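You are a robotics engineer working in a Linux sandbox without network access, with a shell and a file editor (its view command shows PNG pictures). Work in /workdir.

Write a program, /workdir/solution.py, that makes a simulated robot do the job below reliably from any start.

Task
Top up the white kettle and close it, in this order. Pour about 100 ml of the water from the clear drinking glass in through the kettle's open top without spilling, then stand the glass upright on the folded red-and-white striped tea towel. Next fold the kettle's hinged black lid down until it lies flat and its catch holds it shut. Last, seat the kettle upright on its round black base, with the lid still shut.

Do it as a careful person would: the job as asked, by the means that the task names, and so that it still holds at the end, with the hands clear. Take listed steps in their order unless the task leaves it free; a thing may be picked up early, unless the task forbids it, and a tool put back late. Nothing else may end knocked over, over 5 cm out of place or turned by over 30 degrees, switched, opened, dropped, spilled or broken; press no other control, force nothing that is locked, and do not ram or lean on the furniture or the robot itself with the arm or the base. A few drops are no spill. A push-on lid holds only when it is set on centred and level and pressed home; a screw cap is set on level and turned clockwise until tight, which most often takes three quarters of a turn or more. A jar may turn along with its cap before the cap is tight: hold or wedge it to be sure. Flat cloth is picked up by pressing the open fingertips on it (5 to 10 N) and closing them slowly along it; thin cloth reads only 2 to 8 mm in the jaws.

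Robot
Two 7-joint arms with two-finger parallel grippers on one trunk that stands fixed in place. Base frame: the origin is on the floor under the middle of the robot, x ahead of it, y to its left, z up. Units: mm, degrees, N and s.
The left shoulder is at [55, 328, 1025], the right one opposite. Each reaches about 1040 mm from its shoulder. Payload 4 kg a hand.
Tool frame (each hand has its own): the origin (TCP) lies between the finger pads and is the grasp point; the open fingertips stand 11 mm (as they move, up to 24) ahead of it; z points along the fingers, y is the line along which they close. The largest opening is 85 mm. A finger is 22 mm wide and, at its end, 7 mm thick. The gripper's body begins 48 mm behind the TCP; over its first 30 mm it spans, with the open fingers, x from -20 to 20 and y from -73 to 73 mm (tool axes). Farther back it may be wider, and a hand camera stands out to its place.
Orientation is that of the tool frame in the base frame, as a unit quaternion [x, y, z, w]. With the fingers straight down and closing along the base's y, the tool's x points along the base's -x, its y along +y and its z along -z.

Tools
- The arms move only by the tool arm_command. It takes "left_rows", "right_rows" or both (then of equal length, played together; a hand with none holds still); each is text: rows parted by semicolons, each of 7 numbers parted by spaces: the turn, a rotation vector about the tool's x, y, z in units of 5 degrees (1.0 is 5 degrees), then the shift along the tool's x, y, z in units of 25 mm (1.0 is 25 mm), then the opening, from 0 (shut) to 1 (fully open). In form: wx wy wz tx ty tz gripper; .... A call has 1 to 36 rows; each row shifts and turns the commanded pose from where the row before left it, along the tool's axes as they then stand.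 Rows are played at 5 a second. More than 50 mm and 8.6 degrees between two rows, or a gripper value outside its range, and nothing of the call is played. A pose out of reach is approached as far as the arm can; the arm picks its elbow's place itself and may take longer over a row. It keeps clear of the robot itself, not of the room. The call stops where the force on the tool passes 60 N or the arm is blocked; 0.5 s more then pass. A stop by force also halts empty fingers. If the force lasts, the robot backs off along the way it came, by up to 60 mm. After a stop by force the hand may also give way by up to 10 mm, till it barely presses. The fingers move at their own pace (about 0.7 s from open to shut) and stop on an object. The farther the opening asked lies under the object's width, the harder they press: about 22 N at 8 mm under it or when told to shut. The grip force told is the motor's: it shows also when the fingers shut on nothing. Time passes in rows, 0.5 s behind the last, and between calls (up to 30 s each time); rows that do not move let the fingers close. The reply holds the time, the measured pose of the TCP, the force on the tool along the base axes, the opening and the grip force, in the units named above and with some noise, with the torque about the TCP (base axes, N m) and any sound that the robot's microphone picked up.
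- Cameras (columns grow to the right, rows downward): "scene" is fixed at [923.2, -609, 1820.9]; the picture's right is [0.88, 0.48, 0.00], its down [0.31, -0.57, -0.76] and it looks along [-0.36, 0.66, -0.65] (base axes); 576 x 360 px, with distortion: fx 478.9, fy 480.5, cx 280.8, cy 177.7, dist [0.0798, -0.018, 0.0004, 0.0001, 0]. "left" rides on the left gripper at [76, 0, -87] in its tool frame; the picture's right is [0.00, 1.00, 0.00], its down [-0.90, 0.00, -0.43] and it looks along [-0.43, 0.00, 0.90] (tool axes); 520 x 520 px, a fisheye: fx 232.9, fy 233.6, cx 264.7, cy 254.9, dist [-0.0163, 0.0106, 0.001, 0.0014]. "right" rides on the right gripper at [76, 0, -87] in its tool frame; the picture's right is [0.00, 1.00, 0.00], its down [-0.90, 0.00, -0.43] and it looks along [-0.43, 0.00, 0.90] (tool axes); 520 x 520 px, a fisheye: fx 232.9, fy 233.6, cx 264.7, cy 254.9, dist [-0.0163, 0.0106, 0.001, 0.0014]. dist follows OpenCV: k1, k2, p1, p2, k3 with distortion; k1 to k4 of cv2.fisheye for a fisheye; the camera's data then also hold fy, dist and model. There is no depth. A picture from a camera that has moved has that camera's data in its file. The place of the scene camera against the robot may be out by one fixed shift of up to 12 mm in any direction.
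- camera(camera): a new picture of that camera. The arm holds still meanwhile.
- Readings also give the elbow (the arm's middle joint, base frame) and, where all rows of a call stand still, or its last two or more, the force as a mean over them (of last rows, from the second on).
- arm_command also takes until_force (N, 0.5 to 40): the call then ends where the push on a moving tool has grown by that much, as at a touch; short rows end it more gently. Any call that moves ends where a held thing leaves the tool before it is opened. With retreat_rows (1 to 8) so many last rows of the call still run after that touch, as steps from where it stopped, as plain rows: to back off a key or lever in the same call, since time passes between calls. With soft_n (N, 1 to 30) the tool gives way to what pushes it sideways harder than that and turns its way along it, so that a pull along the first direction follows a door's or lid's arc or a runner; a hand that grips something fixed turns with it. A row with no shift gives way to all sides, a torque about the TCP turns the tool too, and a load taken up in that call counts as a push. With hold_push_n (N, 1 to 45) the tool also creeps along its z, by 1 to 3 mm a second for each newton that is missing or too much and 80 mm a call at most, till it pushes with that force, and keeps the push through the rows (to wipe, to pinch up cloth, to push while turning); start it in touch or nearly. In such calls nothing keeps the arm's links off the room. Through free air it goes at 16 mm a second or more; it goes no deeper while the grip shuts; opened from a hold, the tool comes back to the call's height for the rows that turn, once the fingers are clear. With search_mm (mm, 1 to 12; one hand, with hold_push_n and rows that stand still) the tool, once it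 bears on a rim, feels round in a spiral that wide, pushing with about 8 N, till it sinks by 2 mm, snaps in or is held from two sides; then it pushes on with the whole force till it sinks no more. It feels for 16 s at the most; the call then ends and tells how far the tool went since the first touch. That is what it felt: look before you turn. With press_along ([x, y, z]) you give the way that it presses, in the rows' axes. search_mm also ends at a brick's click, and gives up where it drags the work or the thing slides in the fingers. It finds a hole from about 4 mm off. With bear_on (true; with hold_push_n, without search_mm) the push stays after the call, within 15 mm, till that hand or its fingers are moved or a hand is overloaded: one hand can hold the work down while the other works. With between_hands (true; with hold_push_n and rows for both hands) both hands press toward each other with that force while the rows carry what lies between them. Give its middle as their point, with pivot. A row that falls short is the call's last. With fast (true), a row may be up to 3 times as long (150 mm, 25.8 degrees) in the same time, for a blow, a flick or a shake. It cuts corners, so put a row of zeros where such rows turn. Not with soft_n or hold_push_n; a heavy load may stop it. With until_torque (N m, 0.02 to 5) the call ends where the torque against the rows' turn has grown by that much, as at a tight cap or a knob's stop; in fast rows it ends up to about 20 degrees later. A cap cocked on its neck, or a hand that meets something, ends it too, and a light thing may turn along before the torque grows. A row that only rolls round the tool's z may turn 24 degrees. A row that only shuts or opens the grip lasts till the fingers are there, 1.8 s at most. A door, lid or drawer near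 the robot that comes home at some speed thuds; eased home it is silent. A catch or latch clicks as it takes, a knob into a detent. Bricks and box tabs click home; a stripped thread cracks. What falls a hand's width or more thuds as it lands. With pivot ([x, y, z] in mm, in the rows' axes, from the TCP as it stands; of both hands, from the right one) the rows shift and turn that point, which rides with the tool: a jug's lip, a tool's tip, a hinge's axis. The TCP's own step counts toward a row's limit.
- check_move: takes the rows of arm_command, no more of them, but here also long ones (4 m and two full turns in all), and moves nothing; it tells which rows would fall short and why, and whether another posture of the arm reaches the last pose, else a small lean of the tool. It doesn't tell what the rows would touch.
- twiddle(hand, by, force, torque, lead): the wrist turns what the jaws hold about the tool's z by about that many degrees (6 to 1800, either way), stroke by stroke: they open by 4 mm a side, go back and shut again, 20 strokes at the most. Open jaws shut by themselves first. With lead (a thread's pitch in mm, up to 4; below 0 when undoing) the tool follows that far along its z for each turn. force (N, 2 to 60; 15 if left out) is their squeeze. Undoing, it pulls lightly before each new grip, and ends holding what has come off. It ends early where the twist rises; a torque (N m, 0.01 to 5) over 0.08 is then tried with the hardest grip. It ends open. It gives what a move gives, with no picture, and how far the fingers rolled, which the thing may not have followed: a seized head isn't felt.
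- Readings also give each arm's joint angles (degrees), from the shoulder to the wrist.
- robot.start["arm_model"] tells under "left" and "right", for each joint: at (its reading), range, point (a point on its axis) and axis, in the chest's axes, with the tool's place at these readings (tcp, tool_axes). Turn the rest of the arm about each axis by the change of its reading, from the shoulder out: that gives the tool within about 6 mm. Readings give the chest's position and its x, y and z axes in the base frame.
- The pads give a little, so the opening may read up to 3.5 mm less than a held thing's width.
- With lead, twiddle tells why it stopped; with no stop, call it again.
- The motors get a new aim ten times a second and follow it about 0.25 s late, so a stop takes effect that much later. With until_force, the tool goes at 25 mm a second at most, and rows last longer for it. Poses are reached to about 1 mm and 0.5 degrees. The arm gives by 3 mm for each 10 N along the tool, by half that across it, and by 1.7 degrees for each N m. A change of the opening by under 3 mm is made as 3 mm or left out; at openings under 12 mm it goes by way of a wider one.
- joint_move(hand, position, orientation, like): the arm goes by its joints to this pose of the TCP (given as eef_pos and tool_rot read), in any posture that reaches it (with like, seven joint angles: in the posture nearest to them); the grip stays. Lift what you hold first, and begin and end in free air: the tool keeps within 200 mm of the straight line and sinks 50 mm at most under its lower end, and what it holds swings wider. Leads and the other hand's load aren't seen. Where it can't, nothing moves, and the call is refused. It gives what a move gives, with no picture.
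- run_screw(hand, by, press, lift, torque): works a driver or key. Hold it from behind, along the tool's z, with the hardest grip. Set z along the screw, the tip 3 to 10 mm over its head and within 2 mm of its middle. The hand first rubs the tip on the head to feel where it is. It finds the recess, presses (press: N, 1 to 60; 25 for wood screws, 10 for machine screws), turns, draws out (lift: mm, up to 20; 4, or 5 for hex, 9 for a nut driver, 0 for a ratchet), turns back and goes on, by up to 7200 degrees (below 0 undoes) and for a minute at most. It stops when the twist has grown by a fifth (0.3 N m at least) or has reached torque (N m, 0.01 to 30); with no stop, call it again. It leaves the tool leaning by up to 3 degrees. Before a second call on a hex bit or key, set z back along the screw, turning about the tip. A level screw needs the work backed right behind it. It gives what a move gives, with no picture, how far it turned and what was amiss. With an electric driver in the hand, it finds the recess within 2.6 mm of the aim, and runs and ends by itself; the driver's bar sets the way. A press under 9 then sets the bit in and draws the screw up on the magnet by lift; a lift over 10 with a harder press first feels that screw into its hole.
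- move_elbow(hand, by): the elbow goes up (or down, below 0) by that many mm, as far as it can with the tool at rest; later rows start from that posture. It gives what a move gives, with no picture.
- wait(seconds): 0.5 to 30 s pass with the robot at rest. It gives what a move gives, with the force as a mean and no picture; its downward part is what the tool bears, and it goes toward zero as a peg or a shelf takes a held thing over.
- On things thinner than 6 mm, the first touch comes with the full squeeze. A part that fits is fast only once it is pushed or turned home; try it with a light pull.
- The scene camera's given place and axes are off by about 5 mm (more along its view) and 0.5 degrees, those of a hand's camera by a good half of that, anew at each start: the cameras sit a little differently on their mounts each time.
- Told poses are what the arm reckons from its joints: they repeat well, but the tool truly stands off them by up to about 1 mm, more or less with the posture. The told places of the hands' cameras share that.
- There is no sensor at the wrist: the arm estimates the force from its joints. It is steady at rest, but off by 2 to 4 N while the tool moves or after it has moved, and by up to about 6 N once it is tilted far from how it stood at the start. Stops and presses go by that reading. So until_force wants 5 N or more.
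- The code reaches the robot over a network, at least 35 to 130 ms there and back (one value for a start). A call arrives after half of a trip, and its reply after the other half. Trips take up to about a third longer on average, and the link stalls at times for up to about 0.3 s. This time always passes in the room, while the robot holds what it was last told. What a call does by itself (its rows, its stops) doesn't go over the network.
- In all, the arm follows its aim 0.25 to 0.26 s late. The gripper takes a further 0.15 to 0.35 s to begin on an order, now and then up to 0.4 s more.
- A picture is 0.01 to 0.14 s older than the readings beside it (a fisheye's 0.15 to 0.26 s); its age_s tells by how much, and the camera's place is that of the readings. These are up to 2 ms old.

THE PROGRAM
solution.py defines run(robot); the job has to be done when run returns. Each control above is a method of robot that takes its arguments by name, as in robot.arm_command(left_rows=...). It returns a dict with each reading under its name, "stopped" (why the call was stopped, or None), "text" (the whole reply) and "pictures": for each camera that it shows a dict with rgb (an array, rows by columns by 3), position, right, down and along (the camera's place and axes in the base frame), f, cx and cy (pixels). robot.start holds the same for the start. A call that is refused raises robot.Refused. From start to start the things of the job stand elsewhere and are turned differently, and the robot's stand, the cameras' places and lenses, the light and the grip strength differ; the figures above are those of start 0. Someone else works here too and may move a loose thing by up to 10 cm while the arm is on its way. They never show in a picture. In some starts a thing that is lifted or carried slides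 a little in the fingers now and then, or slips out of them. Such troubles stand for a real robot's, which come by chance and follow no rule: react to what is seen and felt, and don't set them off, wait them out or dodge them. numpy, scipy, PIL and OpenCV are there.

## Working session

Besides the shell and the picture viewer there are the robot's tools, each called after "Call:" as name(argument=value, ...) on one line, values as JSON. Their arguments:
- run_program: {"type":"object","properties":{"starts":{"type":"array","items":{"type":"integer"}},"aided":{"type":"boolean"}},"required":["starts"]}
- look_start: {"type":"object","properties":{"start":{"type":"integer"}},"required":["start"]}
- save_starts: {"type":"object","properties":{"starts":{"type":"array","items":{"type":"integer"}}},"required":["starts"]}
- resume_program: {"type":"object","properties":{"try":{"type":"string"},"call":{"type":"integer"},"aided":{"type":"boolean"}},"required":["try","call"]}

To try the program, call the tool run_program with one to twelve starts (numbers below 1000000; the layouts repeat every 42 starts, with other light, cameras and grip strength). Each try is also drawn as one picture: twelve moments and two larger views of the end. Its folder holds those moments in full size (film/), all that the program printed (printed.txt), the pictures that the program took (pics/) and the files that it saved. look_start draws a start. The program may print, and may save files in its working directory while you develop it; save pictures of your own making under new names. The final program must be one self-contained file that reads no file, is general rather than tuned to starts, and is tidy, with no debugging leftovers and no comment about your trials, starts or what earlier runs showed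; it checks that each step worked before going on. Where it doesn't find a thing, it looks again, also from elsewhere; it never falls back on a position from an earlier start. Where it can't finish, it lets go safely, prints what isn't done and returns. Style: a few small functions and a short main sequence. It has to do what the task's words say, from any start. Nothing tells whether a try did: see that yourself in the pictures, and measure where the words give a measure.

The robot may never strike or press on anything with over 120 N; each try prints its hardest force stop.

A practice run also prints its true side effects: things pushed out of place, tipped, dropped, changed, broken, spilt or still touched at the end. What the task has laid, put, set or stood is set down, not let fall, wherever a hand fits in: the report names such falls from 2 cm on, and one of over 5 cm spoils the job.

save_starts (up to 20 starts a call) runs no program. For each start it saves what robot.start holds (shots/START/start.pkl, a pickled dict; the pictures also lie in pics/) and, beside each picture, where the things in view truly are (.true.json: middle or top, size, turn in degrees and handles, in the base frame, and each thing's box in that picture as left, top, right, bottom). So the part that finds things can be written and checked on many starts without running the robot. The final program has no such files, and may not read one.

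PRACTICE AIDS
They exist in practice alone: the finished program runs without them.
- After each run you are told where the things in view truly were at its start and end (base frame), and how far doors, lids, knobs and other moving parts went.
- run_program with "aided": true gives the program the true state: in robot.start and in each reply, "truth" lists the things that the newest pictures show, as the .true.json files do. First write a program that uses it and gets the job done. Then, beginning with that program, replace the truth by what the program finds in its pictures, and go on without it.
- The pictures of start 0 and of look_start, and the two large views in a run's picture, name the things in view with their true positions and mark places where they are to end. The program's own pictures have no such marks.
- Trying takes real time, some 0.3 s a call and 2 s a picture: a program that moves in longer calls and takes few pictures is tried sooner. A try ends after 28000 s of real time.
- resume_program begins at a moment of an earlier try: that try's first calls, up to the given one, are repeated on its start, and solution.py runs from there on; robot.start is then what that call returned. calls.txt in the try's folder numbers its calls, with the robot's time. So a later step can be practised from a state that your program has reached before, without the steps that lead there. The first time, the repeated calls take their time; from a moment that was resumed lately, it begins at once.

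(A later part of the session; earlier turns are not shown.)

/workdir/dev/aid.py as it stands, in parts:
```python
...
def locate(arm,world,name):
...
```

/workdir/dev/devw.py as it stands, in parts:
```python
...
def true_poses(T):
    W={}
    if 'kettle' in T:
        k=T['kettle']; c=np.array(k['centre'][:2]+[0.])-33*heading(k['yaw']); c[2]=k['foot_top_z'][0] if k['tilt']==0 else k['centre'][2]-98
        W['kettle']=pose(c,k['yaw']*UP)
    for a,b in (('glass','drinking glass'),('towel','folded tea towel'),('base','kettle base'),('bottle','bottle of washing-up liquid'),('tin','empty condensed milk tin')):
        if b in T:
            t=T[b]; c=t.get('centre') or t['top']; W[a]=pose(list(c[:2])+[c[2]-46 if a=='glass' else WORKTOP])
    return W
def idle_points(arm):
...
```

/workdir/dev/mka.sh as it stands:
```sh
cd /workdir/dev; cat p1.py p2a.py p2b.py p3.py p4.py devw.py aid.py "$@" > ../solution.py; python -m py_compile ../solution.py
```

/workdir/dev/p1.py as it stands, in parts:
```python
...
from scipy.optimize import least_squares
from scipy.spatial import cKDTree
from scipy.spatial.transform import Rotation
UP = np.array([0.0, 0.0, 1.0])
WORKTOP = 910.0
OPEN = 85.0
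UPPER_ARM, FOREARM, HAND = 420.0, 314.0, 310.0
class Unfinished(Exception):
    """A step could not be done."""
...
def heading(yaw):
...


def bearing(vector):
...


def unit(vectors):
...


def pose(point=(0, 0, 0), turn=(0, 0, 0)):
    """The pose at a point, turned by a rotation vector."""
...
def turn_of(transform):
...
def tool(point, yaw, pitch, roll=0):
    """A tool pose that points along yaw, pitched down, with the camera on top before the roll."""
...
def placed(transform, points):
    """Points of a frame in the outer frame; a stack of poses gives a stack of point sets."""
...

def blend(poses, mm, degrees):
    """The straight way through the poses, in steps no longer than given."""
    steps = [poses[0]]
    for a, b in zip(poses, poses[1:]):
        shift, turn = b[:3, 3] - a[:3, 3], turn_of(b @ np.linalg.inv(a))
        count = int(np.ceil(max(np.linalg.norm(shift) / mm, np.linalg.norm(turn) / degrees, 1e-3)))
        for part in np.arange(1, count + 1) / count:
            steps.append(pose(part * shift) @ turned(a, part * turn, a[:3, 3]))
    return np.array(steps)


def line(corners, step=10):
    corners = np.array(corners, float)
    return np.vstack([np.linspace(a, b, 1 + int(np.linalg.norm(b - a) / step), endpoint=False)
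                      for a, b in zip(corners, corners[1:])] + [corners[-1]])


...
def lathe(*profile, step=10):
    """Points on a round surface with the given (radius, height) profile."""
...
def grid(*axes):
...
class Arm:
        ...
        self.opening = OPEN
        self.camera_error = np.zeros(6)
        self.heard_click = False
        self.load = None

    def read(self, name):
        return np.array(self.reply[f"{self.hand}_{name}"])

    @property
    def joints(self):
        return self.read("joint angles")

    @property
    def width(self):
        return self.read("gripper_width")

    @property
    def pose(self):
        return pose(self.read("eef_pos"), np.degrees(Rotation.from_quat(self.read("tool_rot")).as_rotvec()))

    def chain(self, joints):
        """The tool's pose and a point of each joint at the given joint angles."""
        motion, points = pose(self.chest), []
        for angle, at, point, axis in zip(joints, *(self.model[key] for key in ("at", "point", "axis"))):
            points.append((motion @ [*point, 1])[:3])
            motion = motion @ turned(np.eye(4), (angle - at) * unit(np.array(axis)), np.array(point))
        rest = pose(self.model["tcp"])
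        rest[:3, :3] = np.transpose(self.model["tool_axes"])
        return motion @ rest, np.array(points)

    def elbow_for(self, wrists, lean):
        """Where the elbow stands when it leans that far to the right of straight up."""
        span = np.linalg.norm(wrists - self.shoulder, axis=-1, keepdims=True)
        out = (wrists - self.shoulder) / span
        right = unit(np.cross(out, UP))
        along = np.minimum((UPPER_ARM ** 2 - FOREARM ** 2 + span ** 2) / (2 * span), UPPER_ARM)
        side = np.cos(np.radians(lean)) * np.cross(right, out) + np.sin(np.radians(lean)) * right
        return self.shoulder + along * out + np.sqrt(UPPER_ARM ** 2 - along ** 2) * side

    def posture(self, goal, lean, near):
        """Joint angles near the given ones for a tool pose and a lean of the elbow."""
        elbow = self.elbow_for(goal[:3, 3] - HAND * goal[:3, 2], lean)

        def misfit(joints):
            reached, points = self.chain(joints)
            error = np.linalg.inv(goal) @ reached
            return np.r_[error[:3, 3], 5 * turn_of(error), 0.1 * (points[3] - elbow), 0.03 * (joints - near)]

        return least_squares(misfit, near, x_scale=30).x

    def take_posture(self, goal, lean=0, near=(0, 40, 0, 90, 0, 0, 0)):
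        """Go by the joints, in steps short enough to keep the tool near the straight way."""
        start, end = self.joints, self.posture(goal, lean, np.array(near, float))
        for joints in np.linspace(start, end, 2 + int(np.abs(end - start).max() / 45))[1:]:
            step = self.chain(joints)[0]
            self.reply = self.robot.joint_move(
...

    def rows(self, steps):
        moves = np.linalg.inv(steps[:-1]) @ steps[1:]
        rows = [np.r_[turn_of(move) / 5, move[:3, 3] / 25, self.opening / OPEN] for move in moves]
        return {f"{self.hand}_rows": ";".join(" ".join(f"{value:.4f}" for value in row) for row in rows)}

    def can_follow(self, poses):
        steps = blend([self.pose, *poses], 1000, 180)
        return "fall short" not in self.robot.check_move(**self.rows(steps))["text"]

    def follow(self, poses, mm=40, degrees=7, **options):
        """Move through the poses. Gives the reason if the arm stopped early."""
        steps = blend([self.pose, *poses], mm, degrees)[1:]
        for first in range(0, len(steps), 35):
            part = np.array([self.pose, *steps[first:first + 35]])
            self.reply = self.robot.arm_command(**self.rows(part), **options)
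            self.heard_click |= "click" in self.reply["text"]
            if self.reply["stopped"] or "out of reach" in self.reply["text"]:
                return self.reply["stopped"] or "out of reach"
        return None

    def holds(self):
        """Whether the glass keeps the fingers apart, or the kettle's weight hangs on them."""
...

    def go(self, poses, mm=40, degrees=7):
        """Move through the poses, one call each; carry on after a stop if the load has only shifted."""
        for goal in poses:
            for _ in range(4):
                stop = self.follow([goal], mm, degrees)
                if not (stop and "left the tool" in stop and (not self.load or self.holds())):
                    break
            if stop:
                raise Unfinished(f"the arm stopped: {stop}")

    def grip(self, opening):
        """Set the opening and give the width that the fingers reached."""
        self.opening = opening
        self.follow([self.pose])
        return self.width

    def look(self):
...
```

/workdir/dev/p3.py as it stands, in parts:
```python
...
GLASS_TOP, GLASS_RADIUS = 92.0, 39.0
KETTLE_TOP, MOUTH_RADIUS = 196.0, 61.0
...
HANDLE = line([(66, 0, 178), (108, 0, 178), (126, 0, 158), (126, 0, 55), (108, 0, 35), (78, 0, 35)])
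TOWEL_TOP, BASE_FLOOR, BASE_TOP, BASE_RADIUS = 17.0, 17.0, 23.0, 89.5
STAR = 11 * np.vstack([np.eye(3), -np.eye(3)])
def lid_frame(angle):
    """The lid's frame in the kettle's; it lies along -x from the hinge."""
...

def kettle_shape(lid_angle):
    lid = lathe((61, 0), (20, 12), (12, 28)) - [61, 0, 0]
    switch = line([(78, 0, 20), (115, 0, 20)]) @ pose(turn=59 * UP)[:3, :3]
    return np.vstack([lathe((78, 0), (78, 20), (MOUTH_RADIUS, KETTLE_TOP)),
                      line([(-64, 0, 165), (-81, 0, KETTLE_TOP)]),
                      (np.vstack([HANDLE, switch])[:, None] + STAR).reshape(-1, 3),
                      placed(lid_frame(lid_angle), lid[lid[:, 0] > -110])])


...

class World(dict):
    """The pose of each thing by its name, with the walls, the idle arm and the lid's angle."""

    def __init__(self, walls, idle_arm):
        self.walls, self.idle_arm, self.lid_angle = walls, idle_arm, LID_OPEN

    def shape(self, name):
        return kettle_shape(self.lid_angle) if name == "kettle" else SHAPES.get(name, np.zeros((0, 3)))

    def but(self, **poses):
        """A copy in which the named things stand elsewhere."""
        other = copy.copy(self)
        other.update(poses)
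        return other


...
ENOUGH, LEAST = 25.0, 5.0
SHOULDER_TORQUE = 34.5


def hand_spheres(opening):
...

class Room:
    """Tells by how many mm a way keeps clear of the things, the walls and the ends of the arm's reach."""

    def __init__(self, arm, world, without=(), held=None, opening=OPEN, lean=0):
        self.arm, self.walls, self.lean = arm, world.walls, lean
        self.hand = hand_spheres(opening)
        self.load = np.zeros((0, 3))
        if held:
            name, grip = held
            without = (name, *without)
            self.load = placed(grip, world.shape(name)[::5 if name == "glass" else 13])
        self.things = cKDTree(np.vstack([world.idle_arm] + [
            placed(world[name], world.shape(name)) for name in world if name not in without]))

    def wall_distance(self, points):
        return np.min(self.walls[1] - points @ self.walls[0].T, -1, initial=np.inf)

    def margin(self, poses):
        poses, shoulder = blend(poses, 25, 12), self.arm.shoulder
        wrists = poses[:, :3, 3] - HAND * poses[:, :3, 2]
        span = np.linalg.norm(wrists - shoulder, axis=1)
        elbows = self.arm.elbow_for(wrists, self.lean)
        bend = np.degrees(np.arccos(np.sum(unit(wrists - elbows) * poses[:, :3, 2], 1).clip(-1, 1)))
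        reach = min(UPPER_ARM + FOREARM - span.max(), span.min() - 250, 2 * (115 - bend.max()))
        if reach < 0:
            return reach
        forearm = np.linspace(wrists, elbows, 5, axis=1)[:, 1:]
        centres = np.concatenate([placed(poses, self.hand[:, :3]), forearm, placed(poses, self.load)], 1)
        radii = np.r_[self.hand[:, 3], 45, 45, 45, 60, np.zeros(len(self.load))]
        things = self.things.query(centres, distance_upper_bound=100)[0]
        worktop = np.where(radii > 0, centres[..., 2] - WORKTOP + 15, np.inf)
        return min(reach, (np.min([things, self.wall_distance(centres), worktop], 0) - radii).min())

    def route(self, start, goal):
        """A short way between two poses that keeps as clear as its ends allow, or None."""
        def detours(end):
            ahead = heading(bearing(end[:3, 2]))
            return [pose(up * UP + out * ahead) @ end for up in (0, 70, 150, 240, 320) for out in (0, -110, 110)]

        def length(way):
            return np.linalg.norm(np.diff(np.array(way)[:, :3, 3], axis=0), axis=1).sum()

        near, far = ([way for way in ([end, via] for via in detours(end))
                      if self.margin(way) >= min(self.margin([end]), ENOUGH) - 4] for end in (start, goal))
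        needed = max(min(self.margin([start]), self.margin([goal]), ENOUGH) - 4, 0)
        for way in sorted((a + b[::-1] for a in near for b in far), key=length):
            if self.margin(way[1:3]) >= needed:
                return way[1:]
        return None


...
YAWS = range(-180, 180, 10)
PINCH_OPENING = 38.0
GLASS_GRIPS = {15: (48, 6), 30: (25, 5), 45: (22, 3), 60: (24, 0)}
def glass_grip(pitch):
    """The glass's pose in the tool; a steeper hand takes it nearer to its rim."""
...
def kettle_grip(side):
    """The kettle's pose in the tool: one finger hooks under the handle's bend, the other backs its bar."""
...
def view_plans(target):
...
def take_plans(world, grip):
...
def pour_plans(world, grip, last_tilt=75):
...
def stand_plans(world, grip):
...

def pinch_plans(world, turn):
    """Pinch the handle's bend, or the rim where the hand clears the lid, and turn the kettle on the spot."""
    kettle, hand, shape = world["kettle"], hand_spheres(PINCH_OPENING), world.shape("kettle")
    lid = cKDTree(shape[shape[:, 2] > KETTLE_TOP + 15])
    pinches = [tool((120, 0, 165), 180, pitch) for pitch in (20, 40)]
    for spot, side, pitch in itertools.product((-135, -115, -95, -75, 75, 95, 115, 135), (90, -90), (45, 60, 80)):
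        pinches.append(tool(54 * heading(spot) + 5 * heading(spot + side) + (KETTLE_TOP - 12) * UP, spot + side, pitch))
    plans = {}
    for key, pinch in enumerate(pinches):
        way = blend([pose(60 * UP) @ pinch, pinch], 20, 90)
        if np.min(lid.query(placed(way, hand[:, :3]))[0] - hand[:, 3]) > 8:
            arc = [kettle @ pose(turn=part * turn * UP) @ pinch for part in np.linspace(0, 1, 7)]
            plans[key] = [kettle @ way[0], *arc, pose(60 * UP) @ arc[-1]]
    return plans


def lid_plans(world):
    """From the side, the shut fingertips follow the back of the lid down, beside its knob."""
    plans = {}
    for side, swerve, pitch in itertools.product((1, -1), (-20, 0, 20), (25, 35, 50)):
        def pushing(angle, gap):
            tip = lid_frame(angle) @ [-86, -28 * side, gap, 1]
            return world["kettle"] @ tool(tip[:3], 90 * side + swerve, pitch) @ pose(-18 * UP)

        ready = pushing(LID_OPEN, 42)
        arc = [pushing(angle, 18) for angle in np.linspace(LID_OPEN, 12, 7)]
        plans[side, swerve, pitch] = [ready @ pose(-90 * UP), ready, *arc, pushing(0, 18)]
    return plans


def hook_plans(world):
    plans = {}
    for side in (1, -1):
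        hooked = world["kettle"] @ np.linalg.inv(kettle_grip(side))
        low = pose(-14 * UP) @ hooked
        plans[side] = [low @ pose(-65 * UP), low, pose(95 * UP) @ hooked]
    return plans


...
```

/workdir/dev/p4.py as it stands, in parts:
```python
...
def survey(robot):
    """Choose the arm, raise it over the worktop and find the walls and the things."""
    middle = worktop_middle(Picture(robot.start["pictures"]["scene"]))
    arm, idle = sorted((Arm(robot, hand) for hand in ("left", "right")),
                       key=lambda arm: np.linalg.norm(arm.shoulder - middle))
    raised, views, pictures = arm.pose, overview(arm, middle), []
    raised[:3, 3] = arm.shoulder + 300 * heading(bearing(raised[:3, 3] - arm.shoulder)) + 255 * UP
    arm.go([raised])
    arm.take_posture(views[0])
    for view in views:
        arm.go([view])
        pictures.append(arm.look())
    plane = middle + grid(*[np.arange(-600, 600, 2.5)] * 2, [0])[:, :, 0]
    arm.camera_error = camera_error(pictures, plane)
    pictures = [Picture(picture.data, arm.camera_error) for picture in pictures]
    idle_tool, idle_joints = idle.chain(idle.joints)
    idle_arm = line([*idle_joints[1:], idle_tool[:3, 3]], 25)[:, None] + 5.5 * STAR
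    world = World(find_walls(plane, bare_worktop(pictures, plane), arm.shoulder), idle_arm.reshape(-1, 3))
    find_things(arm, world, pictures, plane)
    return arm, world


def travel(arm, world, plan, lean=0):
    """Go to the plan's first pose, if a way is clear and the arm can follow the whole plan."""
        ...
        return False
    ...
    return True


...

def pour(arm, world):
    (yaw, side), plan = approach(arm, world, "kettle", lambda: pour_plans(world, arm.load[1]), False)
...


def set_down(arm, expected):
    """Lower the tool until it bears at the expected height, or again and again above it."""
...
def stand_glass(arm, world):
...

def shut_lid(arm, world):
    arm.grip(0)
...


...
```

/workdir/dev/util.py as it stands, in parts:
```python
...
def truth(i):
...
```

View /workdir/dev/v.png

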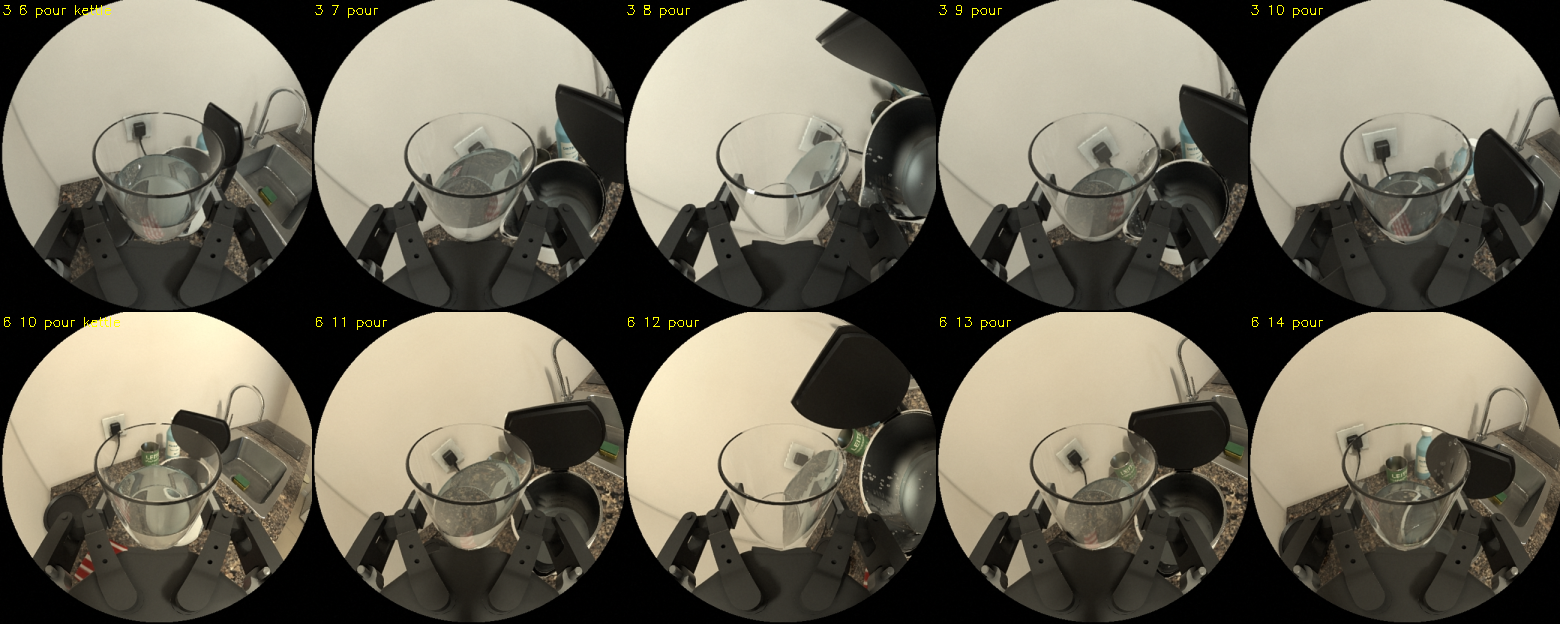

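```bash
cd /workdir/dev; python - <<'EOF'
s=open('p1.py').read()
s=s.replace("from scipy.spatial import cKDTree","from scipy.sparse.csgraph import dijkstra\nfrom scipy.spatial import cKDTree")
s=s.replace('''def line(corners''','''def apart(a, b):
    """The distance and the angle between two poses."""
    return np.linalg.norm(b[:3, 3] - a[:3, 3]), np.linalg.norm(turn_of(b @ np.linalg.inv(a)))


def wrist_of(poses):
    return poses[..., :3, 3] - HAND * poses[..., :3, 2]


def line(corners''')
a=s.index('    def posture(self'); b=s.index('    def rows(self')
s=s[:a]+'''    @property
    def lean(self):
        leans = np.arange(-120, 121)
        return leans[np.linalg.norm(self.elbow_for(wrist_of(self.pose), leans[:, None]) - self.read("elbow"), axis=1).argmin()]

    def posture(self, goal, lean, near):
        """Joint angles near the given ones for a tool pose and a lean of the elbow."""
        elbow = self.elbow_for(wrist_of(goal), lean)

        def misfit(joints):
            reached, points = self.chain(joints)
            error = np.linalg.inv(goal) @ reached
            return np.r_[error[:3, 3], 5 * turn_of(error), 0.1 * (points[3] - elbow), 0.03 * (joints - near)]

        return least_squares(misfit, near, x_scale=30, ftol=1e-4).x

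    def postures(self, states):
        """Postures that lead in small steps through (pose, lean) states, or None if a joint would pass its range."""
        postures, (low, high) = [self.joints], np.transpose(self.model["range"])
        for (start, first), (end, last) in zip([(self.pose, self.lean), *states], states):
            steps = blend([start, end], 90, 13, abs(last - first) / 20)
            for step, lean in zip(steps[1:], np.linspace(first, last, len(steps))[1:]):
                postures.append(self.posture(step, lean, postures[-1]))
        return postures[1:] if np.all((low + 1 < postures[1:]) & (postures[1:] < high - 1)) else None

    def take(self, postures):
        """Go by the joints: unlike rows, that leaves the elbow no freedom to wander."""
        for joints in postures:
            step = self.chain(joints)[0]
            self.reply = self.robot.joint_move(
                hand=self.hand, position=step[:3, 3].tolist(), like=joints.tolist(),
                orientation=Rotation.from_matrix(step[:3, :3]).as_quat().tolist())
            self.check(self.reply["stopped"])

    def unwind(self, goal):
        """Go to a pose in free air with the elbow up and the rolling joints near their middle."""
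        end = self.posture(goal, 0, np.array([0, 40, 0, 90, 0, 0, 0.0]))
        self.take(np.linspace(self.joints, end, 2 + int(np.abs(end - self.joints).max() / 45))[1:])

'''+s[b:]
a=s.index('    def can_follow(self'); b=s.index('    def follow(self')
s=s[:a]+s[b:]
a=s.index('    def go(self'); b=s.index('    def grip(self')
s=s[:a]+'''    def check(self, stop):
        """Any stop is a failure, unless it was only for a load that shifted in the fingers."""
        if stop and not ("left the tool" in stop and (not self.load or self.holds())):
            raise Unfinished(f"the arm stopped: {stop}")

    def go(self, poses, mm=40, degrees=7):
        for goal in poses:
            for _ in range(4):
                stop = self.follow([goal], mm, degrees)
                self.check(stop)
                if not stop:
                    break

'''+s[b:]
s=s.replace('''def blend(poses, mm, degrees):''','''def blend(poses, mm, degrees, least=1):''').replace("np.linalg.norm(turn) / degrees, 1e-3)))","np.linalg.norm(turn) / degrees, least, 1)))")
open('p1.py','w').write(s)

s=open('p3.py').read()
a=s.index('def kettle_shape'); b=s.index('class World')
s=s[:a]+'''def lid_shape(angle):
    lid = lathe((61, 0), (20, 12), (12, 28)) - [61, 0, 0]
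    return placed(lid_frame(angle), lid[lid[:, 0] > -110])


SWITCH = line([(78, 0, 20), (115, 0, 20)]) @ pose(turn=59 * UP)[:3, :3]
SHAPES = {"kettle": np.vstack([lathe((78, 0), (78, 20), (MOUTH_RADIUS, KETTLE_TOP)),
                               line([(-64, 0, 165), (-81, 0, KETTLE_TOP)]),
                               (np.vstack([HANDLE, SWITCH])[:, None] + STAR).reshape(-1, 3)]),
          "glass": lathe((34, 0), (GLASS_RADIUS + 1, GLASS_TOP)),
          "towel": grid(np.arange(-80, 81, 16), np.arange(-80, 81, 16), [TOWEL_TOP]).reshape(-1, 3),
          "base": lathe((BASE_RADIUS, 0), (BASE_RADIUS, BASE_TOP)),
          "bottle": lathe((31, 0), (31, 130), (18, 165), (18, 188)),
          "tin": lathe((37, 0), (37, 82))}


'''+s[b:]
s=s.replace("""        return kettle_shape(self.lid_angle) if name == "kettle" else SHAPES.get(name, np.zeros((0, 3)))""","""        return np.vstack([SHAPES[name], lid_shape(self.lid_angle)]) if name == "kettle" else SHAPES[name]""")
s=s.replace("SHOULDER_TORQUE = 34.5\n","SHOULDER_TORQUE = 34.5\nLEANS = np.array([0, 20, -20, 40, -40, 60, -60, 80, -80])\n")
a=s.index('class Room'); b=s.index('YAWS = ')
s=s[:a]+'''class Room:
    """Tells by how many mm a way keeps clear of the things, the walls and the ends of the arm's reach and strength."""

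    def __init__(self, arm, world, without=(), held=None, opening=OPEN):
        self.arm, self.walls, self.spheres = arm, world.walls, hand_spheres(opening)
        name, grip = held or (None, None)
        self.kettle_in_hand = grip[:3, 3] if name == "kettle" else None
        if held and name not in without:
            load = placed(grip, world.shape(name)[::5 if name == "glass" else 13])
            self.spheres = np.vstack([self.spheres, np.c_[load, np.zeros(len(load))]])
        self.things = cKDTree(np.vstack([world.idle_arm] + [
            placed(world[other], world.shape(other)) for other in world if other not in (name, *without)]))

    def clearance(self, points):
        walls = np.min(self.walls[1] - points @ self.walls[0].T, -1, initial=np.inf)
        return np.min([self.things.query(points, distance_upper_bound=110)[0], walls], 0)

    def strength(self, poses, elbows):
        """The torque that the second joint has to spare with the kettle in hand, at 10 mm for each N m."""
        if self.kettle_in_hand is None:
            return np.inf
        arms = [point[..., :2] - self.arm.shoulder[:2] for point in (
            elbows, wrist_of(poses)[:, None], poses[:, None, :3, 3], placed(poses, self.kettle_in_hand[None]))]
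        moment = sum(weight * arm for weight, arm in zip((19.5, 19.4, 10.4, 15.0), arms)) / 1000
        return LEAST + 10 * (SHOULDER_TORQUE - np.sum(moment * unit(arms[0]), -1))

    def margins(self, poses, leans, drift=0):
        """The margin at each pose for each lean. With drift, the elbow may follow the wrist sideways."""
        wrists = wrist_of(poses)[:, None]
        span = np.linalg.norm(wrists - self.arm.shoulder, axis=-1)
        reach = np.minimum(UPPER_ARM + FOREARM - span, span - 250) + 0 * leans
        if reach.min() < -10:
            return reach
        elbows = self.arm.elbow_for(wrists, leans[..., None])
        bend = np.degrees(np.arccos(np.sum(unit(wrists - elbows) * poses[:, None, :3, 2], -1).clip(-1, 1)))
        limb = np.concatenate([np.linspace(wrists, elbows, 5)[1:], [elbows + drift * (wrists - wrists[0])]])
        limb = np.minimum(self.clearance(limb), limb[..., 2] - WORKTOP) - np.reshape([45, 45, 50, 65, 65], (-1, 1, 1))
        centres = placed(poses, self.spheres[:, :3])
        hand = np.minimum(self.clearance(centres), centres[..., 2] - WORKTOP + 15) - self.spheres[:, 3]
        return np.min(np.broadcast_arrays(reach, 2 * (115 - bend), limb.min(0), hand.min(1, keepdims=True),
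                                          self.strength(poses, elbows)), 0)

    def score(self, plan):
        """The plan's margin, as far as it matters, and the lean of the elbow that gives it."""
        margins = self.margins(blend(plan, 25, 12), LEANS, drift=1).min(0)
        best = np.argmax(np.minimum(margins, 1.5 * ENOUGH) - np.abs(LEANS) / 20)
        return min(margins[best], ENOUGH), LEANS[best]

    def best_score(self, plans):
        return max((self.score(plan)[0] for plan in plans.values()), default=-np.inf)

    def detours(self, start, goal):
        """States above and around the ends and the middle of a way."""
        middle = blend([start[0], goal[0]], np.inf, np.inf, 2)[1]
        for place, lean, up in itertools.product((start[0], middle, goal[0]), {start[1], goal[1]}, (0, 80, 170, 270)):
            ahead, out = (heading(bearing(way)) for way in (place[:3, 2], place[:3, 3] - self.arm.shoulder))
            for shift in (0 * out, -110 * ahead, -200 * out, 130 * out):
                yield pose(shift + up * UP) @ place, lean

    def route(self, start, goal):
        """The way between two (pose, lean) states that is best by length and clearance, or None."""
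        def margins(a, b):
            steps = blend([a[0], b[0]], 25, 10, abs(b[1] - a[1]) / 15)
            return self.margins(steps, np.linspace(a[1], b[1], len(steps))[:, None])

        least = min(LEAST, margins(start, start).min() - 3, margins(goal, goal).min() - 3)
        states = [start, goal] + [via for via in self.detours(start, goal) if margins(via, via).min() > LEAST]
        places = np.array([np.r_[place[:3, 3], wrist_of(place), 3 * lean] for place, lean in states])
        costs, checked = 60 + np.linalg.norm(places[:, None] - places, axis=2), set()
        for _ in range(400):
            totals, onward = dijkstra(costs, indices=1, return_predecessors=True)
            if np.isinf(totals[0]):
                break
            way = [0]
            while way[-1] != 1:
                way.append(onward[way[-1]])
            legs = set(zip(way, way[1:])) - checked
            if not legs:
                return [states[index] for index in way[1:]]
            for a, b in legs:
                along = margins(states[a], states[b])
                tight = np.mean(np.maximum(2 * ENOUGH - along, 0) ** 2) / 400
                costs[a, b] = costs[b, a] = costs[a, b] * (1 + tight) if along.min() > least else np.inf
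                checked |= {(a, b), (b, a)}
        return None


def ranked(room, plans, start):
    """The keys and leans of the plans that are clear; the clearest and the nearest to the start come first."""
    choices = []
    for key, plan in plans.items():
        (score, lean), (mm, degrees) = room.score(plan), apart(start, plan[0])
        if score > LEAST:
            choices.append((score * (1 - (mm / 150 + degrees / 30 + abs(lean) / 40) / 40), key, lean))
    return [(key, lean) for _, key, lean in sorted(choices, key=lambda choice: -choice[0])]


'''+s[b:]
a=s.index('def pinch_plans'); b=s.index('def lid_plans')
s=s[:a]+'''def pinch_plans(world, goal):
    """Pinch the kettle's handle or rim, where the hand clears the lid, and slide the kettle to the goal."""
    kettle, hand, lid = world["kettle"], hand_spheres(PINCH_OPENING), cKDTree(lid_shape(world.lid_angle))
    pinches = [tool((120, 0, 165), 180, pitch) for pitch in (20, 40)]
    pinches += [tool((105, 0, 176), yaw, pitch) for yaw, pitch in ((180, 70), (0, 70), (0, 50))]
    for spot, side, pitch in itertools.product((-135, -115, -95, -75, 75, 95, 115, 135), (90, -90), (45, 60, 80)):
        pinches.append(tool(54 * heading(spot) + 5 * heading(spot + side) + (KETTLE_TOP - 12) * UP, spot + side, pitch))
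    plans = {}
    for key, pinch in enumerate(pinches):
        way = blend([pose(60 * UP) @ pinch, pinch], 10, 90)
        if np.min(lid.query(placed(way, hand[:, :3]))[0] - hand[:, 3]) > 8:
            plans[key] = [kettle @ way[0], *blend([kettle, goal], 25, 10) @ pinch, goal @ way[0]]
    return plans


'''+s[b:]
a=s.index('def hook_plans')
s=s[:a]+'''def hook_plan(world, side):
    hooked = world["kettle"] @ np.linalg.inv(kettle_grip(side))
    low = pose(-14 * UP) @ hooked
    return [low @ pose(-65 * UP), low, hooked, pose(95 * UP) @ hooked]


def seat_plans(world, grip):
    seats = {yaw: pose(world["base"][:3, 3] + BASE_FLOOR * UP, yaw * UP) @ np.linalg.inv(grip) for yaw in YAWS}
    return {yaw: [pose(85 * UP) @ seated, seated] for yaw, seated in seats.items()}


def seat_score(arm, world, side):
    grip = kettle_grip(side)
    return Room(arm, world, ("base",), ("kettle", grip)).best_score(seat_plans(world, grip))


def hook_score(arm, world, side):
    return Room(arm, world, ("kettle",), ("kettle", kettle_grip(side))).score(hook_plan(world, side))[0]


def lid_score(arm, world):
    return Room(arm, world, ("kettle",), opening=0).best_score(lid_plans(world)) if world.lid_angle else ENOUGH


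def pour_score(arm, world, pitch):
    grip = glass_grip(pitch)
    return Room(arm, world, (), ("glass", grip), 76).best_score(pour_plans(world, grip))


def glass_score(arm, world, pitch):
    """How well the glass can be taken and stood with the hand at that pitch; a level hand is preferred."""
    room, grip = Room(arm, world, ("glass", "towel")), glass_grip(pitch)
    return min(room.best_score(take_plans(world, grip)), room.best_score(stand_plans(world, grip))) - pitch / 3


def strokes(start, goal):
    return blend([start, goal], 75, 50)


def can_slide(arm, world, goal):
    """Whether the kettle keeps clear of the other things on its way, and can be pinched for each stroke."""
    room, stages = Room(arm, world, ("kettle",), opening=PINCH_OPENING), strokes(world["kettle"], goal)
    clear = room.clearance(placed(blend(stages, 15, 8), SHAPES["kettle"])).min(1)
    return clear.min() > min(clear[0] - 2, 10) and all(
        room.best_score(pinch_plans(world.but(kettle=start), end)) > 2 * LEAST for start, end in zip(stages, stages[1:]))


def best_place(arm, world, score):
    """Where the kettle scores best: as it stands, or else turned and drawn toward the arm by as little as will do."""
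    kettle = world["kettle"]
    best, place, inward = score(world), kettle, (arm.shoulder - kettle[:3, 3]) * [1, 1, 0]
    pulls = [pull for pull in (0, 60, 120, 180) if not pull or np.linalg.norm(inward) - pull > 600]
    for cost, turn, pull in sorted((5 + abs(turn) / 40 + pull / 50, turn, pull)
                                   for turn in range(-165, 166, 15) for pull in pulls):
        if ENOUGH - cost > best:
            goal = pose(pull * unit(inward)) @ kettle @ pose(turn=turn * UP)
            value = score(world.but(kettle=goal)) - cost
            if value > best and can_slide(arm, world, goal):
                best, place = value, goal
    return place
'''
open('p3.py','w').write(s)

s=open('p4.py').read()
s=s.replace("arm.take_posture(views[0])","arm.unwind(views[0])")
s=s.replace("""    idle_arm = line([*idle_joints[1:], idle_tool[:3, 3]], 25)[:, None] + 5.5 * STAR
""","""    idle_arm = line([*idle_joints[1:], idle_tool[:3, 3]], 25)[:, None] + 5.5 * STAR
""")
a=s.index('def travel('); b=s.index('def pour(')
s=s[:a]+'''def travel(arm, world, plan, lean):
    """Go to the plan's first pose, if a way is clear and the joints can follow the whole plan."""
    way = Room(arm, world, (), arm.load, arm.width).route((arm.pose, arm.lean), (plan[0], lean))
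    if way is None or arm.postures(way + [(step, lean) for step in plan[1:]]) is None:
        print(' noway' if way is None else ' cannot', end='')
        return False
    arm.take(arm.postures(way))
    return True


def stretch(arm, world):
    """Hold the empty hand straight out, high over the worktop, where the wrist can unwind."""
    yaw = bearing(world["kettle"][:3, 3] + world["towel"][:3, 3] - 2 * arm.shoulder)
    straight = tool(arm.shoulder + 660 * heading(yaw) + 365 * UP, yaw, 5)
    if travel(arm, world, [straight], 0):
        arm.unwind(straight)


def approach(arm, world, name, planner, touching=True, held=None):
    """Go to the start of the best plan and look at the thing from there; plan anew if something has moved."""
    for _ in range(5):
        plans, room = planner(), Room(arm, world, (name,) * touching, held or arm.load, arm.width)
        for key, lean in ranked(room, plans, arm.pose)[:12]:
            if travel(arm, world, plans[key], lean):
                break
        else:
            raise Unfinished(f"there is no clear way to the {name}")
        if room.score(plans[key])[0] < 20 or 'kettle' in (held or arm.load or ()): print(' [%s %s l%d m%.0f]' % (name, key, lean, room.score(plans[key])[0]), end='')
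        if locate(arm, world, name) < 12:
            return key, planner()[key]
    raise Unfinished(f"the {name} does not stay in its place")


def inspect(arm, world, name):
    approach(arm, world, name, lambda: view_plans(world[name]), touching=False)


def arrange_kettle(arm, world, score):
    """Slide and turn the kettle, stroke by stroke, if that makes room for the steps to come."""
    goal = best_place(arm, world, score)
    if goal is not world["kettle"]: print(' arrange', np.round(apart(world["kettle"], goal)), end='')
    for _ in range(7):
        if np.all(np.less(apart(world["kettle"], goal), (15, 7))):
            return
        arm.grip(PINCH_OPENING)
        _, plan = approach(arm, world, "kettle", lambda: pinch_plans(world, strokes(world["kettle"], goal)[1]))
        arm.follow(plan[:2], 15, until_force=15)
        if apart(arm.pose, plan[1])[0] < 5 and 3 < arm.grip(0) < 28:
            arm.follow(plan[2:-1], 10, 4)
        arm.grip(PINCH_OPENING)
        arm.go([pose(60 * UP) @ arm.pose])
        locate(arm, world, "kettle")


def take_glass(arm, world):
    pitch = max(GLASS_GRIPS, key=lambda pitch: glass_score(arm, world, pitch))
    arrange_kettle(arm, world, lambda world: pour_score(arm, world, pitch))
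    arm.grip(OPEN)
    stretch(arm, world)
    inspect(arm, world, "glass")
    for _ in range(3):
        _, plan = approach(arm, world, "glass", lambda: take_plans(world, glass_grip(pitch)))
        arm.go(plan[:2], 12)
        arm.load = ("glass", glass_grip(pitch))
        arm.grip(0)
        if arm.holds():
            arm.follow(plan[2:], 6)
            if arm.holds():
                arm.look()
                return
        arm.load = None
        arm.grip(OPEN)
        arm.go(plan[:1], 15)
    raise Unfinished("the glass cannot be held")


'''+s[b:]
a=s.index('def shut_lid(')
s=s[:a]+'''def best_side(arm, world):
    """Make the kettle ready for shutting and lifting, and tell from which side to hook its handle."""
    seats = {side: seat_score(arm, world, side) for side in (1, -1)}

    def carry_score(world, side):
        return min(hook_score(arm, world, side), ENOUGH + seats[side] - max(seats.values()))

    print(' seats', np.round(list(seats.values())), end='')
    arrange_kettle(arm, world, lambda world: min(lid_score(arm, world), max(carry_score(world, side) for side in seats)))
    return max(seats, key=lambda side: carry_score(world, side))


def shut_lid(arm, world):
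    stretch(arm, world)
    best_side(arm, world)
    arm.grip(0)
    for _ in range(3):
        _, plan = approach(arm, world, "kettle", lambda: lid_plans(world))
        arm.heard_click = False
        arm.follow(plan[:-1], 12)
        set_down(arm, plan[-1])
        arm.go([pose(60 * UP) @ arm.pose])
        if arm.heard_click:
            world.lid_angle = 0
            return
    raise Unfinished("the lid does not stay shut")


def seat_kettle(arm, world):
    arm.grip(OPEN)
    inspect(arm, world, "base")
    side = best_side(arm, world)
    arm.grip(OPEN)
    stretch(arm, world)
    inspect(arm, world, "kettle")
    load = ("kettle", kettle_grip(side))
    _, plan = approach(arm, world, "kettle", lambda: {side: hook_plan(world, side)}, held=load)
    arm.go(plan[:2], 12)
    arm.go(plan[2:3], 5)
    arm.grip(64.3)
    arm.load = load
    arm.go(plan[3:], 6)
    locate(arm, world, "kettle")
    _, plan = approach(arm, world, "base", lambda: seat_plans(world, arm.load[1]))
    arm.go(plan[:1], 15)
    locate(arm, world, "kettle")
    arm.load = None
    arm.go([pose(-2 * UP) @ plan[1]], 4)
    locate(arm, world, "kettle")
    arm.grip(OPEN)
    low = pose(-12 * UP) @ arm.pose
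    arm.go([low, low @ pose(-65 * UP)], 10)
    locate(arm, world, "kettle")


def run(robot):
    arm, world = survey(robot)
    take_glass(arm, world)
    pour(arm, world)
    stand_glass(arm, world)
    shut_lid(arm, world)
    seat_kettle(arm, world)
'''
open('p4.py','w').write(s)
s=open('devw.py').read()
s=s.replace("WORKTOP])\n","WORKTOP],t['yaw']*UP*(a=='towel'))\n")
open('devw.py','w').write(s)
EOF
sh mka.sh
cat > t9.py <<'EOF'
import sys,time,pickle
for f in('p1','p2a','p2b','p3','devw'): exec(open(f+'.py').read())
from util import load,truth
np.set_printoptions(precision=0,suppress=True,linewidth=200)
class R: pass
def room_of(i):
    r=R(); r.start=load(i); T=truth(i)
    if 'kettle base' not in T: T['kettle base']={'top':[900,300,927],'yaw':0}
    W=true_poses(T); b=W['base'][:3,3]; th=45 if b[1]>600 else -45 if b[1]<0 else 0
    n=np.array([heading(th),heading(th+90)]); d=np.array([1108.,450.])
    if not th:
        d=np.array([1108.,495.]); 
        if b[1]>355 or W['towel'][1,3]>385: d[1]=545
        if b[0]>975 or i in (5,29): d[0]=1158
    arms=sorted((Arm(r,h) for h in('left','right')),key=lambda a:np.linalg.norm(a.shoulder-W['kettle'][:3,3]-[0,60,0]))
    w=World((n,d),idle_points(arms[1])); w.update(W)
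    for nm,(a,c) in (('bottle',(98,566)),('tin',(76,467))): w[nm]=pose(n[0]*(d[0]-a)+n[1]*(d[1]-c)+WORKTOP*UP)
    return arms[0],w
if __name__=='__main__':
  for i in map(int,sys.argv[1:]):
    arm,w=room_of(i); t=time.time()
    pitch=max(GLASS_GRIPS,key=lambda p:glass_score(arm,w,p)); gs=glass_score(arm,w,pitch)+pitch/3
    def show(a,b): return np.array([apart(a,b)[0],turn_of(b@np.linalg.inv(a))[2]])
    g=best_place(arm,w,lambda w:pour_score(arm,w,pitch)); m1=show(w['kettle'],g); w=w.but(kettle=g); ps=pour_score(arm,w,pitch)
    w=w.but(glass=pose(17*UP)@w['towel'])
    seats={s:seat_score(arm,w,s) for s in(1,-1)}
    cs=lambda w,s:min(hook_score(arm,w,s),ENOUGH+seats[s]-max(seats.values()))
    g=best_place(arm,w,lambda w:min(lid_score(arm,w),max(cs(w,s) for s in seats))); m2=show(w['kettle'],g); w=w.but(kettle=g)
    s=max(seats,key=lambda s:cs(w,s))
    print(i,arm.hand[0],'p%d %.0f'%(pitch,gs),m1,'pour %.0f'%ps,m2,'lid %.0f'%lid_score(arm,w),'side',s,'hook %.0f'%hook_score(arm,w,s),'seats',np.array(list(seats.values())),'t%.0f'%(time.time()-t),flush=True)
EOF
(python t9.py $(seq 0 20) > o1.txt 2>&1 & python t9.py $(seq 21 41) > o2.txt 2>&1; wait); cat o1.txt o2.txt
```

```text
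0 l p15 25 [0. 0.] pour 25 [60. 90.] lid 25 side -1 hook 25 seats [-19.  -1.] t2
1 r p15 25 [0. 0.] pour 25 [0. 0.] lid 25 side -1 hook -27 seats [-62. -61.] t5
2 l p30 25 [ 0. 75.] pour 25 [ 0. -0.] lid 25 side 1 hook 25 seats [25. 25.] t3
3 l p15 25 [0. 0.] pour 25 [0. 0.] lid 25 side 1 hook 7 seats [25. 25.] t3
4 l p15 25 [0. 0.] pour 25 [0. 0.] lid 25 side 1 hook -12 seats [25. 25.] t4
5 l p15 25 [ 0. -0.] pour 25 [ 0. -0.] lid 25 side 1 hook -60 seats [ 0. 20.] t5
6 l p15 25 [0. 0.] pour 25 [  0. -75.] lid 25 side 1 hook 25 seats [ -1. -25.] t1
7 l p15 25 [0. 0.] pour 25 [0. 0.] lid 25 side 1 hook 25 seats [13. 25.] t3
8 l p15 25 [0. 0.] pour 25 [ 60. -90.] lid 25 side 1 hook 25 seats [-28. -26.] t3
9 l p15 25 [ 0. 45.] pour 25 [  0. -90.] lid 25 side -1 hook 25 seats [15. 25.] t2
10 r p15 25 [0. 0.] pour 25 [0. 0.] lid 25 side 1 hook 25 seats [25. 22.] t1
11 l p15 25 [0. 0.] pour 23 [0. 0.] lid 25 side -1 hook 5 seats [25. 25.] t4
12 l p15 25 [0. 0.] pour 25 [0. 0.] lid 25 side -1 hook 25 seats [17. 25.] t1
13 l p15 25 [ 0. -0.] pour 25 [ 0. -0.] lid 25 side 1 hook -40 seats [25. 25.] t6
14 l p15 25 [  0. -15.] pour 24 [ 0. -0.] lid 25 side -1 hook 25 seats [-15.   4.] t1
15 l p15 25 [0. 0.] pour 25 [0. 0.] lid 25 side 1 hook 25 seats [25. 25.] t1
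16 l p15 25 [0. 0.] pour 25 [0. 0.] lid 25 side 1 hook 25 seats [25. 25.] t1
17 r p15 25 [ 0. -0.] pour 25 [ 0. -0.] lid 25 side -1 hook 25 seats [25. 25.] t1
18 l p15 25 [ 0. -0.] pour 25 [ 0. -0.] lid 25 side 1 hook 25 seats [ 4. 23.] t4
19 l p15 25 [180.  75.] pour 25 [ 0. -0.] lid 25 side 1 hook 25 seats [25. 25.] t11
20 l p15 25 [0. 0.] pour 25 [0. 0.] lid 25 side 1 hook 25 seats [25. 25.] t1
21 l p15 25 [120. -60.] pour 25 [0. 0.] lid 25 side -1 hook 25 seats [-20.  -4.] t7
22 l p15 25 [0. 0.] pour 25 [0. 0.] lid 25 side -1 hook 25 seats [25. 25.] t1
23 l p15 25 [ 0. 30.] pour 25 [0. 0.] lid 25 side 1 hook 25 seats [24. 22.] t1
24 l p15 25 [0. 0.] pour 25 [0. 0.] lid 25 side 1 hook -7 seats [-7. 12.] t4
25 r p15 25 [ 0. -0.] pour 25 [ 0. 15.] lid 25 side -1 hook 25 seats [-62. -61.] t1
26 r p15 25 [0. 0.] pour 25 [0. 0.] lid 25 side 1 hook 25 seats [25. 25.] t1
27 l p15 25 [180. -90.] pour 25 [ 0. 45.] lid 25 side -1 hook 25 seats [-14.   4.] t11
28 l p15 25 [ 0. -0.] pour 25 [ 0. -0.] lid 25 side 1 hook 2 seats [25. 25.] t3
29 l p15 25 [0. 0.] pour 25 [0. 0.] lid 25 side 1 hook 11 seats [13. 25.] t4
30 l p15 25 [ 60. -75.] pour 24 [ 0. -0.] lid 25 side -1 hook 25 seats [25. 25.] t6
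31 l p15 25 [0. 0.] pour 25 [0. 0.] lid 25 side -1 hook 11 seats [5. 4.] t4
32 l p15 25 [ 0. -0.] pour 25 [ 0. -0.] lid 25 side 1 hook 18 seats [20. 25.] t1
33 l p15 25 [0. 0.] pour 25 [0. 0.] lid 25 side 1 hook -7 seats [11. 25.] t5
34 l p15 25 [ 60. -15.] pour 12 [0. 0.] lid 25 side -1 hook 25 seats [-14.   5.] t13
35 l p15 25 [ 0. -0.] pour 25 [ 0. -0.] lid 25 side 1 hook 4 seats [-15.   4.] t4
36 r p15 25 [0. 0.] pour 25 [0. 0.] lid 25 side 1 hook 25 seats [25. 25.] t1
37 l p15 25 [120.  30.] pour 25 [ 0. -0.] lid 25 side 1 hook 25 seats [19. 25.] t4
38 l p15 25 [ 0. -0.] pour 25 [ 60. -75.] lid 25 side 1 hook 25 seats [25. 25.] t2
39 l p15 25 [0. 0.] pour 25 [60. 45.] lid 25 side -1 hook 25 seats [ 4. 18.] t1
40 l p15 25 [ 0. -0.] pour 25 [ 0. -0.] lid 25 side 1 hook -28 seats [25. 22.] t5
41 l p15 25 [0. 0.] pour 25 [0. 0.] lid 25 side 1 hook 25 seats [-15.   4.] t3
```

```bash
cd /workdir/dev; sed -i 's/W\[.kettle.\]\[:3,3\]-\[0,60,0\]/W["towel"][:3,3]/' t9.py; cat > t13.py <<'EOF'
from t9 import *
import t9
def grip_of(side,pitch): return np.linalg.inv(tool((125.5, 5 * side, 128), 90 * side, pitch, 50 * side))
for i in (0,1,6,8,14,21,25,31,34):
    arm,w=room_of(i); w=w.but(glass=pose(17*UP)@w['towel']); out=[]
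    for side in (1,-1):
      for pitch in (0,10,20):
        g=grip_of(side,pitch); room=Room(arm,w,('base',),('kettle',g)); free=Room(arm,w,('base',),('kettle',g)); free.kettle_in_hand=None
        L=np.arange(-100,101,10); rows=[]
        for yaw in range(-180,180,5):
            P=pose(w['base'][:3,3]+17*UP,yaw*UP)@np.linalg.inv(g); ps=np.array([pose(85*UP)@P,pose(40*UP)@P,P])
            m=free.margins(ps,L,1).min(0); el=arm.elbow_for(wrist_of(ps)[:,None],L[:,None]); tau=34.5-(room.strength(ps,el).min(0)-5)/10
            rows+=[(t,mm,yaw,l) for t,mm,l in zip(tau,m,L) if mm>-400]
        ok=[r for r in rows if r[1]>10]
        out.append('s%d p%d %.1f (m%.0f y%d l%d)'%(side,pitch,*min(ok)) if ok else '-')
    print(i,w['base'][:2,3],w['towel'][:2,3],' | '.join(out))
EOF
python t13.py
```

```text
0 [959. 317.] [562. 224.] s1 p0 37.4 (m12 y-90 l70) | s1 p10 36.9 (m32 y-100 l80) | s1 p20 37.7 (m32 y-105 l70) | s-1 p0 35.2 (m12 y135 l70) | s-1 p10 35.0 (m32 y125 l80) | s-1 p20 36.0 (m32 y125 l70)
1 [953. 324.] [604. 340.] s1 p0 36.3 (m20 y-95 l80) | s1 p10 36.4 (m32 y-100 l80) | s1 p20 37.2 (m32 y-105 l70) | s-1 p0 34.3 (m20 y130 l80) | s-1 p10 34.6 (m30 y125 l80) | s-1 p20 35.5 (m32 y125 l70)
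6 [926. 457.] [705. 362.] s1 p0 36.0 (m12 y-75 l80) | s1 p10 35.1 (m11 y-90 l80) | s1 p20 35.7 (m10 y-95 l70) | - | - | -
8 [1003.  325.] [625. 324.] s1 p0 40.3 (m13 y-95 l80) | s1 p10 40.3 (m32 y-105 l70) | s1 p20 41.3 (m32 y-110 l70) | s-1 p0 38.4 (m13 y130 l80) | s-1 p10 38.8 (m29 y125 l70) | s-1 p20 40.0 (m32 y125 l70)
14 [953. 375.] [587. 340.] s1 p0 36.5 (m19 y-90 l80) | s1 p10 36.5 (m32 y-100 l80) | s1 p20 37.3 (m32 y-100 l70) | s-1 p0 34.4 (m19 y135 l80) | s-1 p10 34.6 (m32 y130 l80) | s-1 p20 35.6 (m32 y130 l70)
21 [963. 348.] [694. 406.] s1 p0 37.0 (m21 y-100 l80) | s1 p10 37.2 (m32 y-100 l80) | s1 p20 38.0 (m32 y-105 l70) | s-1 p0 35.0 (m19 y130 l80) | s-1 p10 35.4 (m32 y130 l70) | s-1 p20 36.4 (m32 y125 l70)
25 [953. 325.] [618. 363.] s1 p0 36.3 (m22 y-100 l80) | s1 p10 36.4 (m32 y-100 l80) | s1 p20 37.2 (m32 y-105 l70) | s-1 p0 34.3 (m20 y130 l80) | s-1 p10 34.6 (m29 y125 l80) | s-1 p20 35.5 (m32 y125 l70)
31 [921. 426.] [612. 436.] s1 p0 34.4 (m24 y-90 l80) | s1 p10 34.5 (m32 y-90 l80) | s1 p20 35.0 (m32 y-95 l70) | s-1 p0 39.6 (m11 y170 l70) | - | -
34 [952. 325.] [614. 380.] s1 p0 36.2 (m22 y-100 l80) | s1 p10 36.4 (m32 y-100 l80) | s1 p20 37.1 (m32 y-105 l70) | s-1 p0 34.2 (m20 y130 l80) | s-1 p10 34.5 (m29 y125 l80) | s-1 p20 35.4 (m32 y125 l70)
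```

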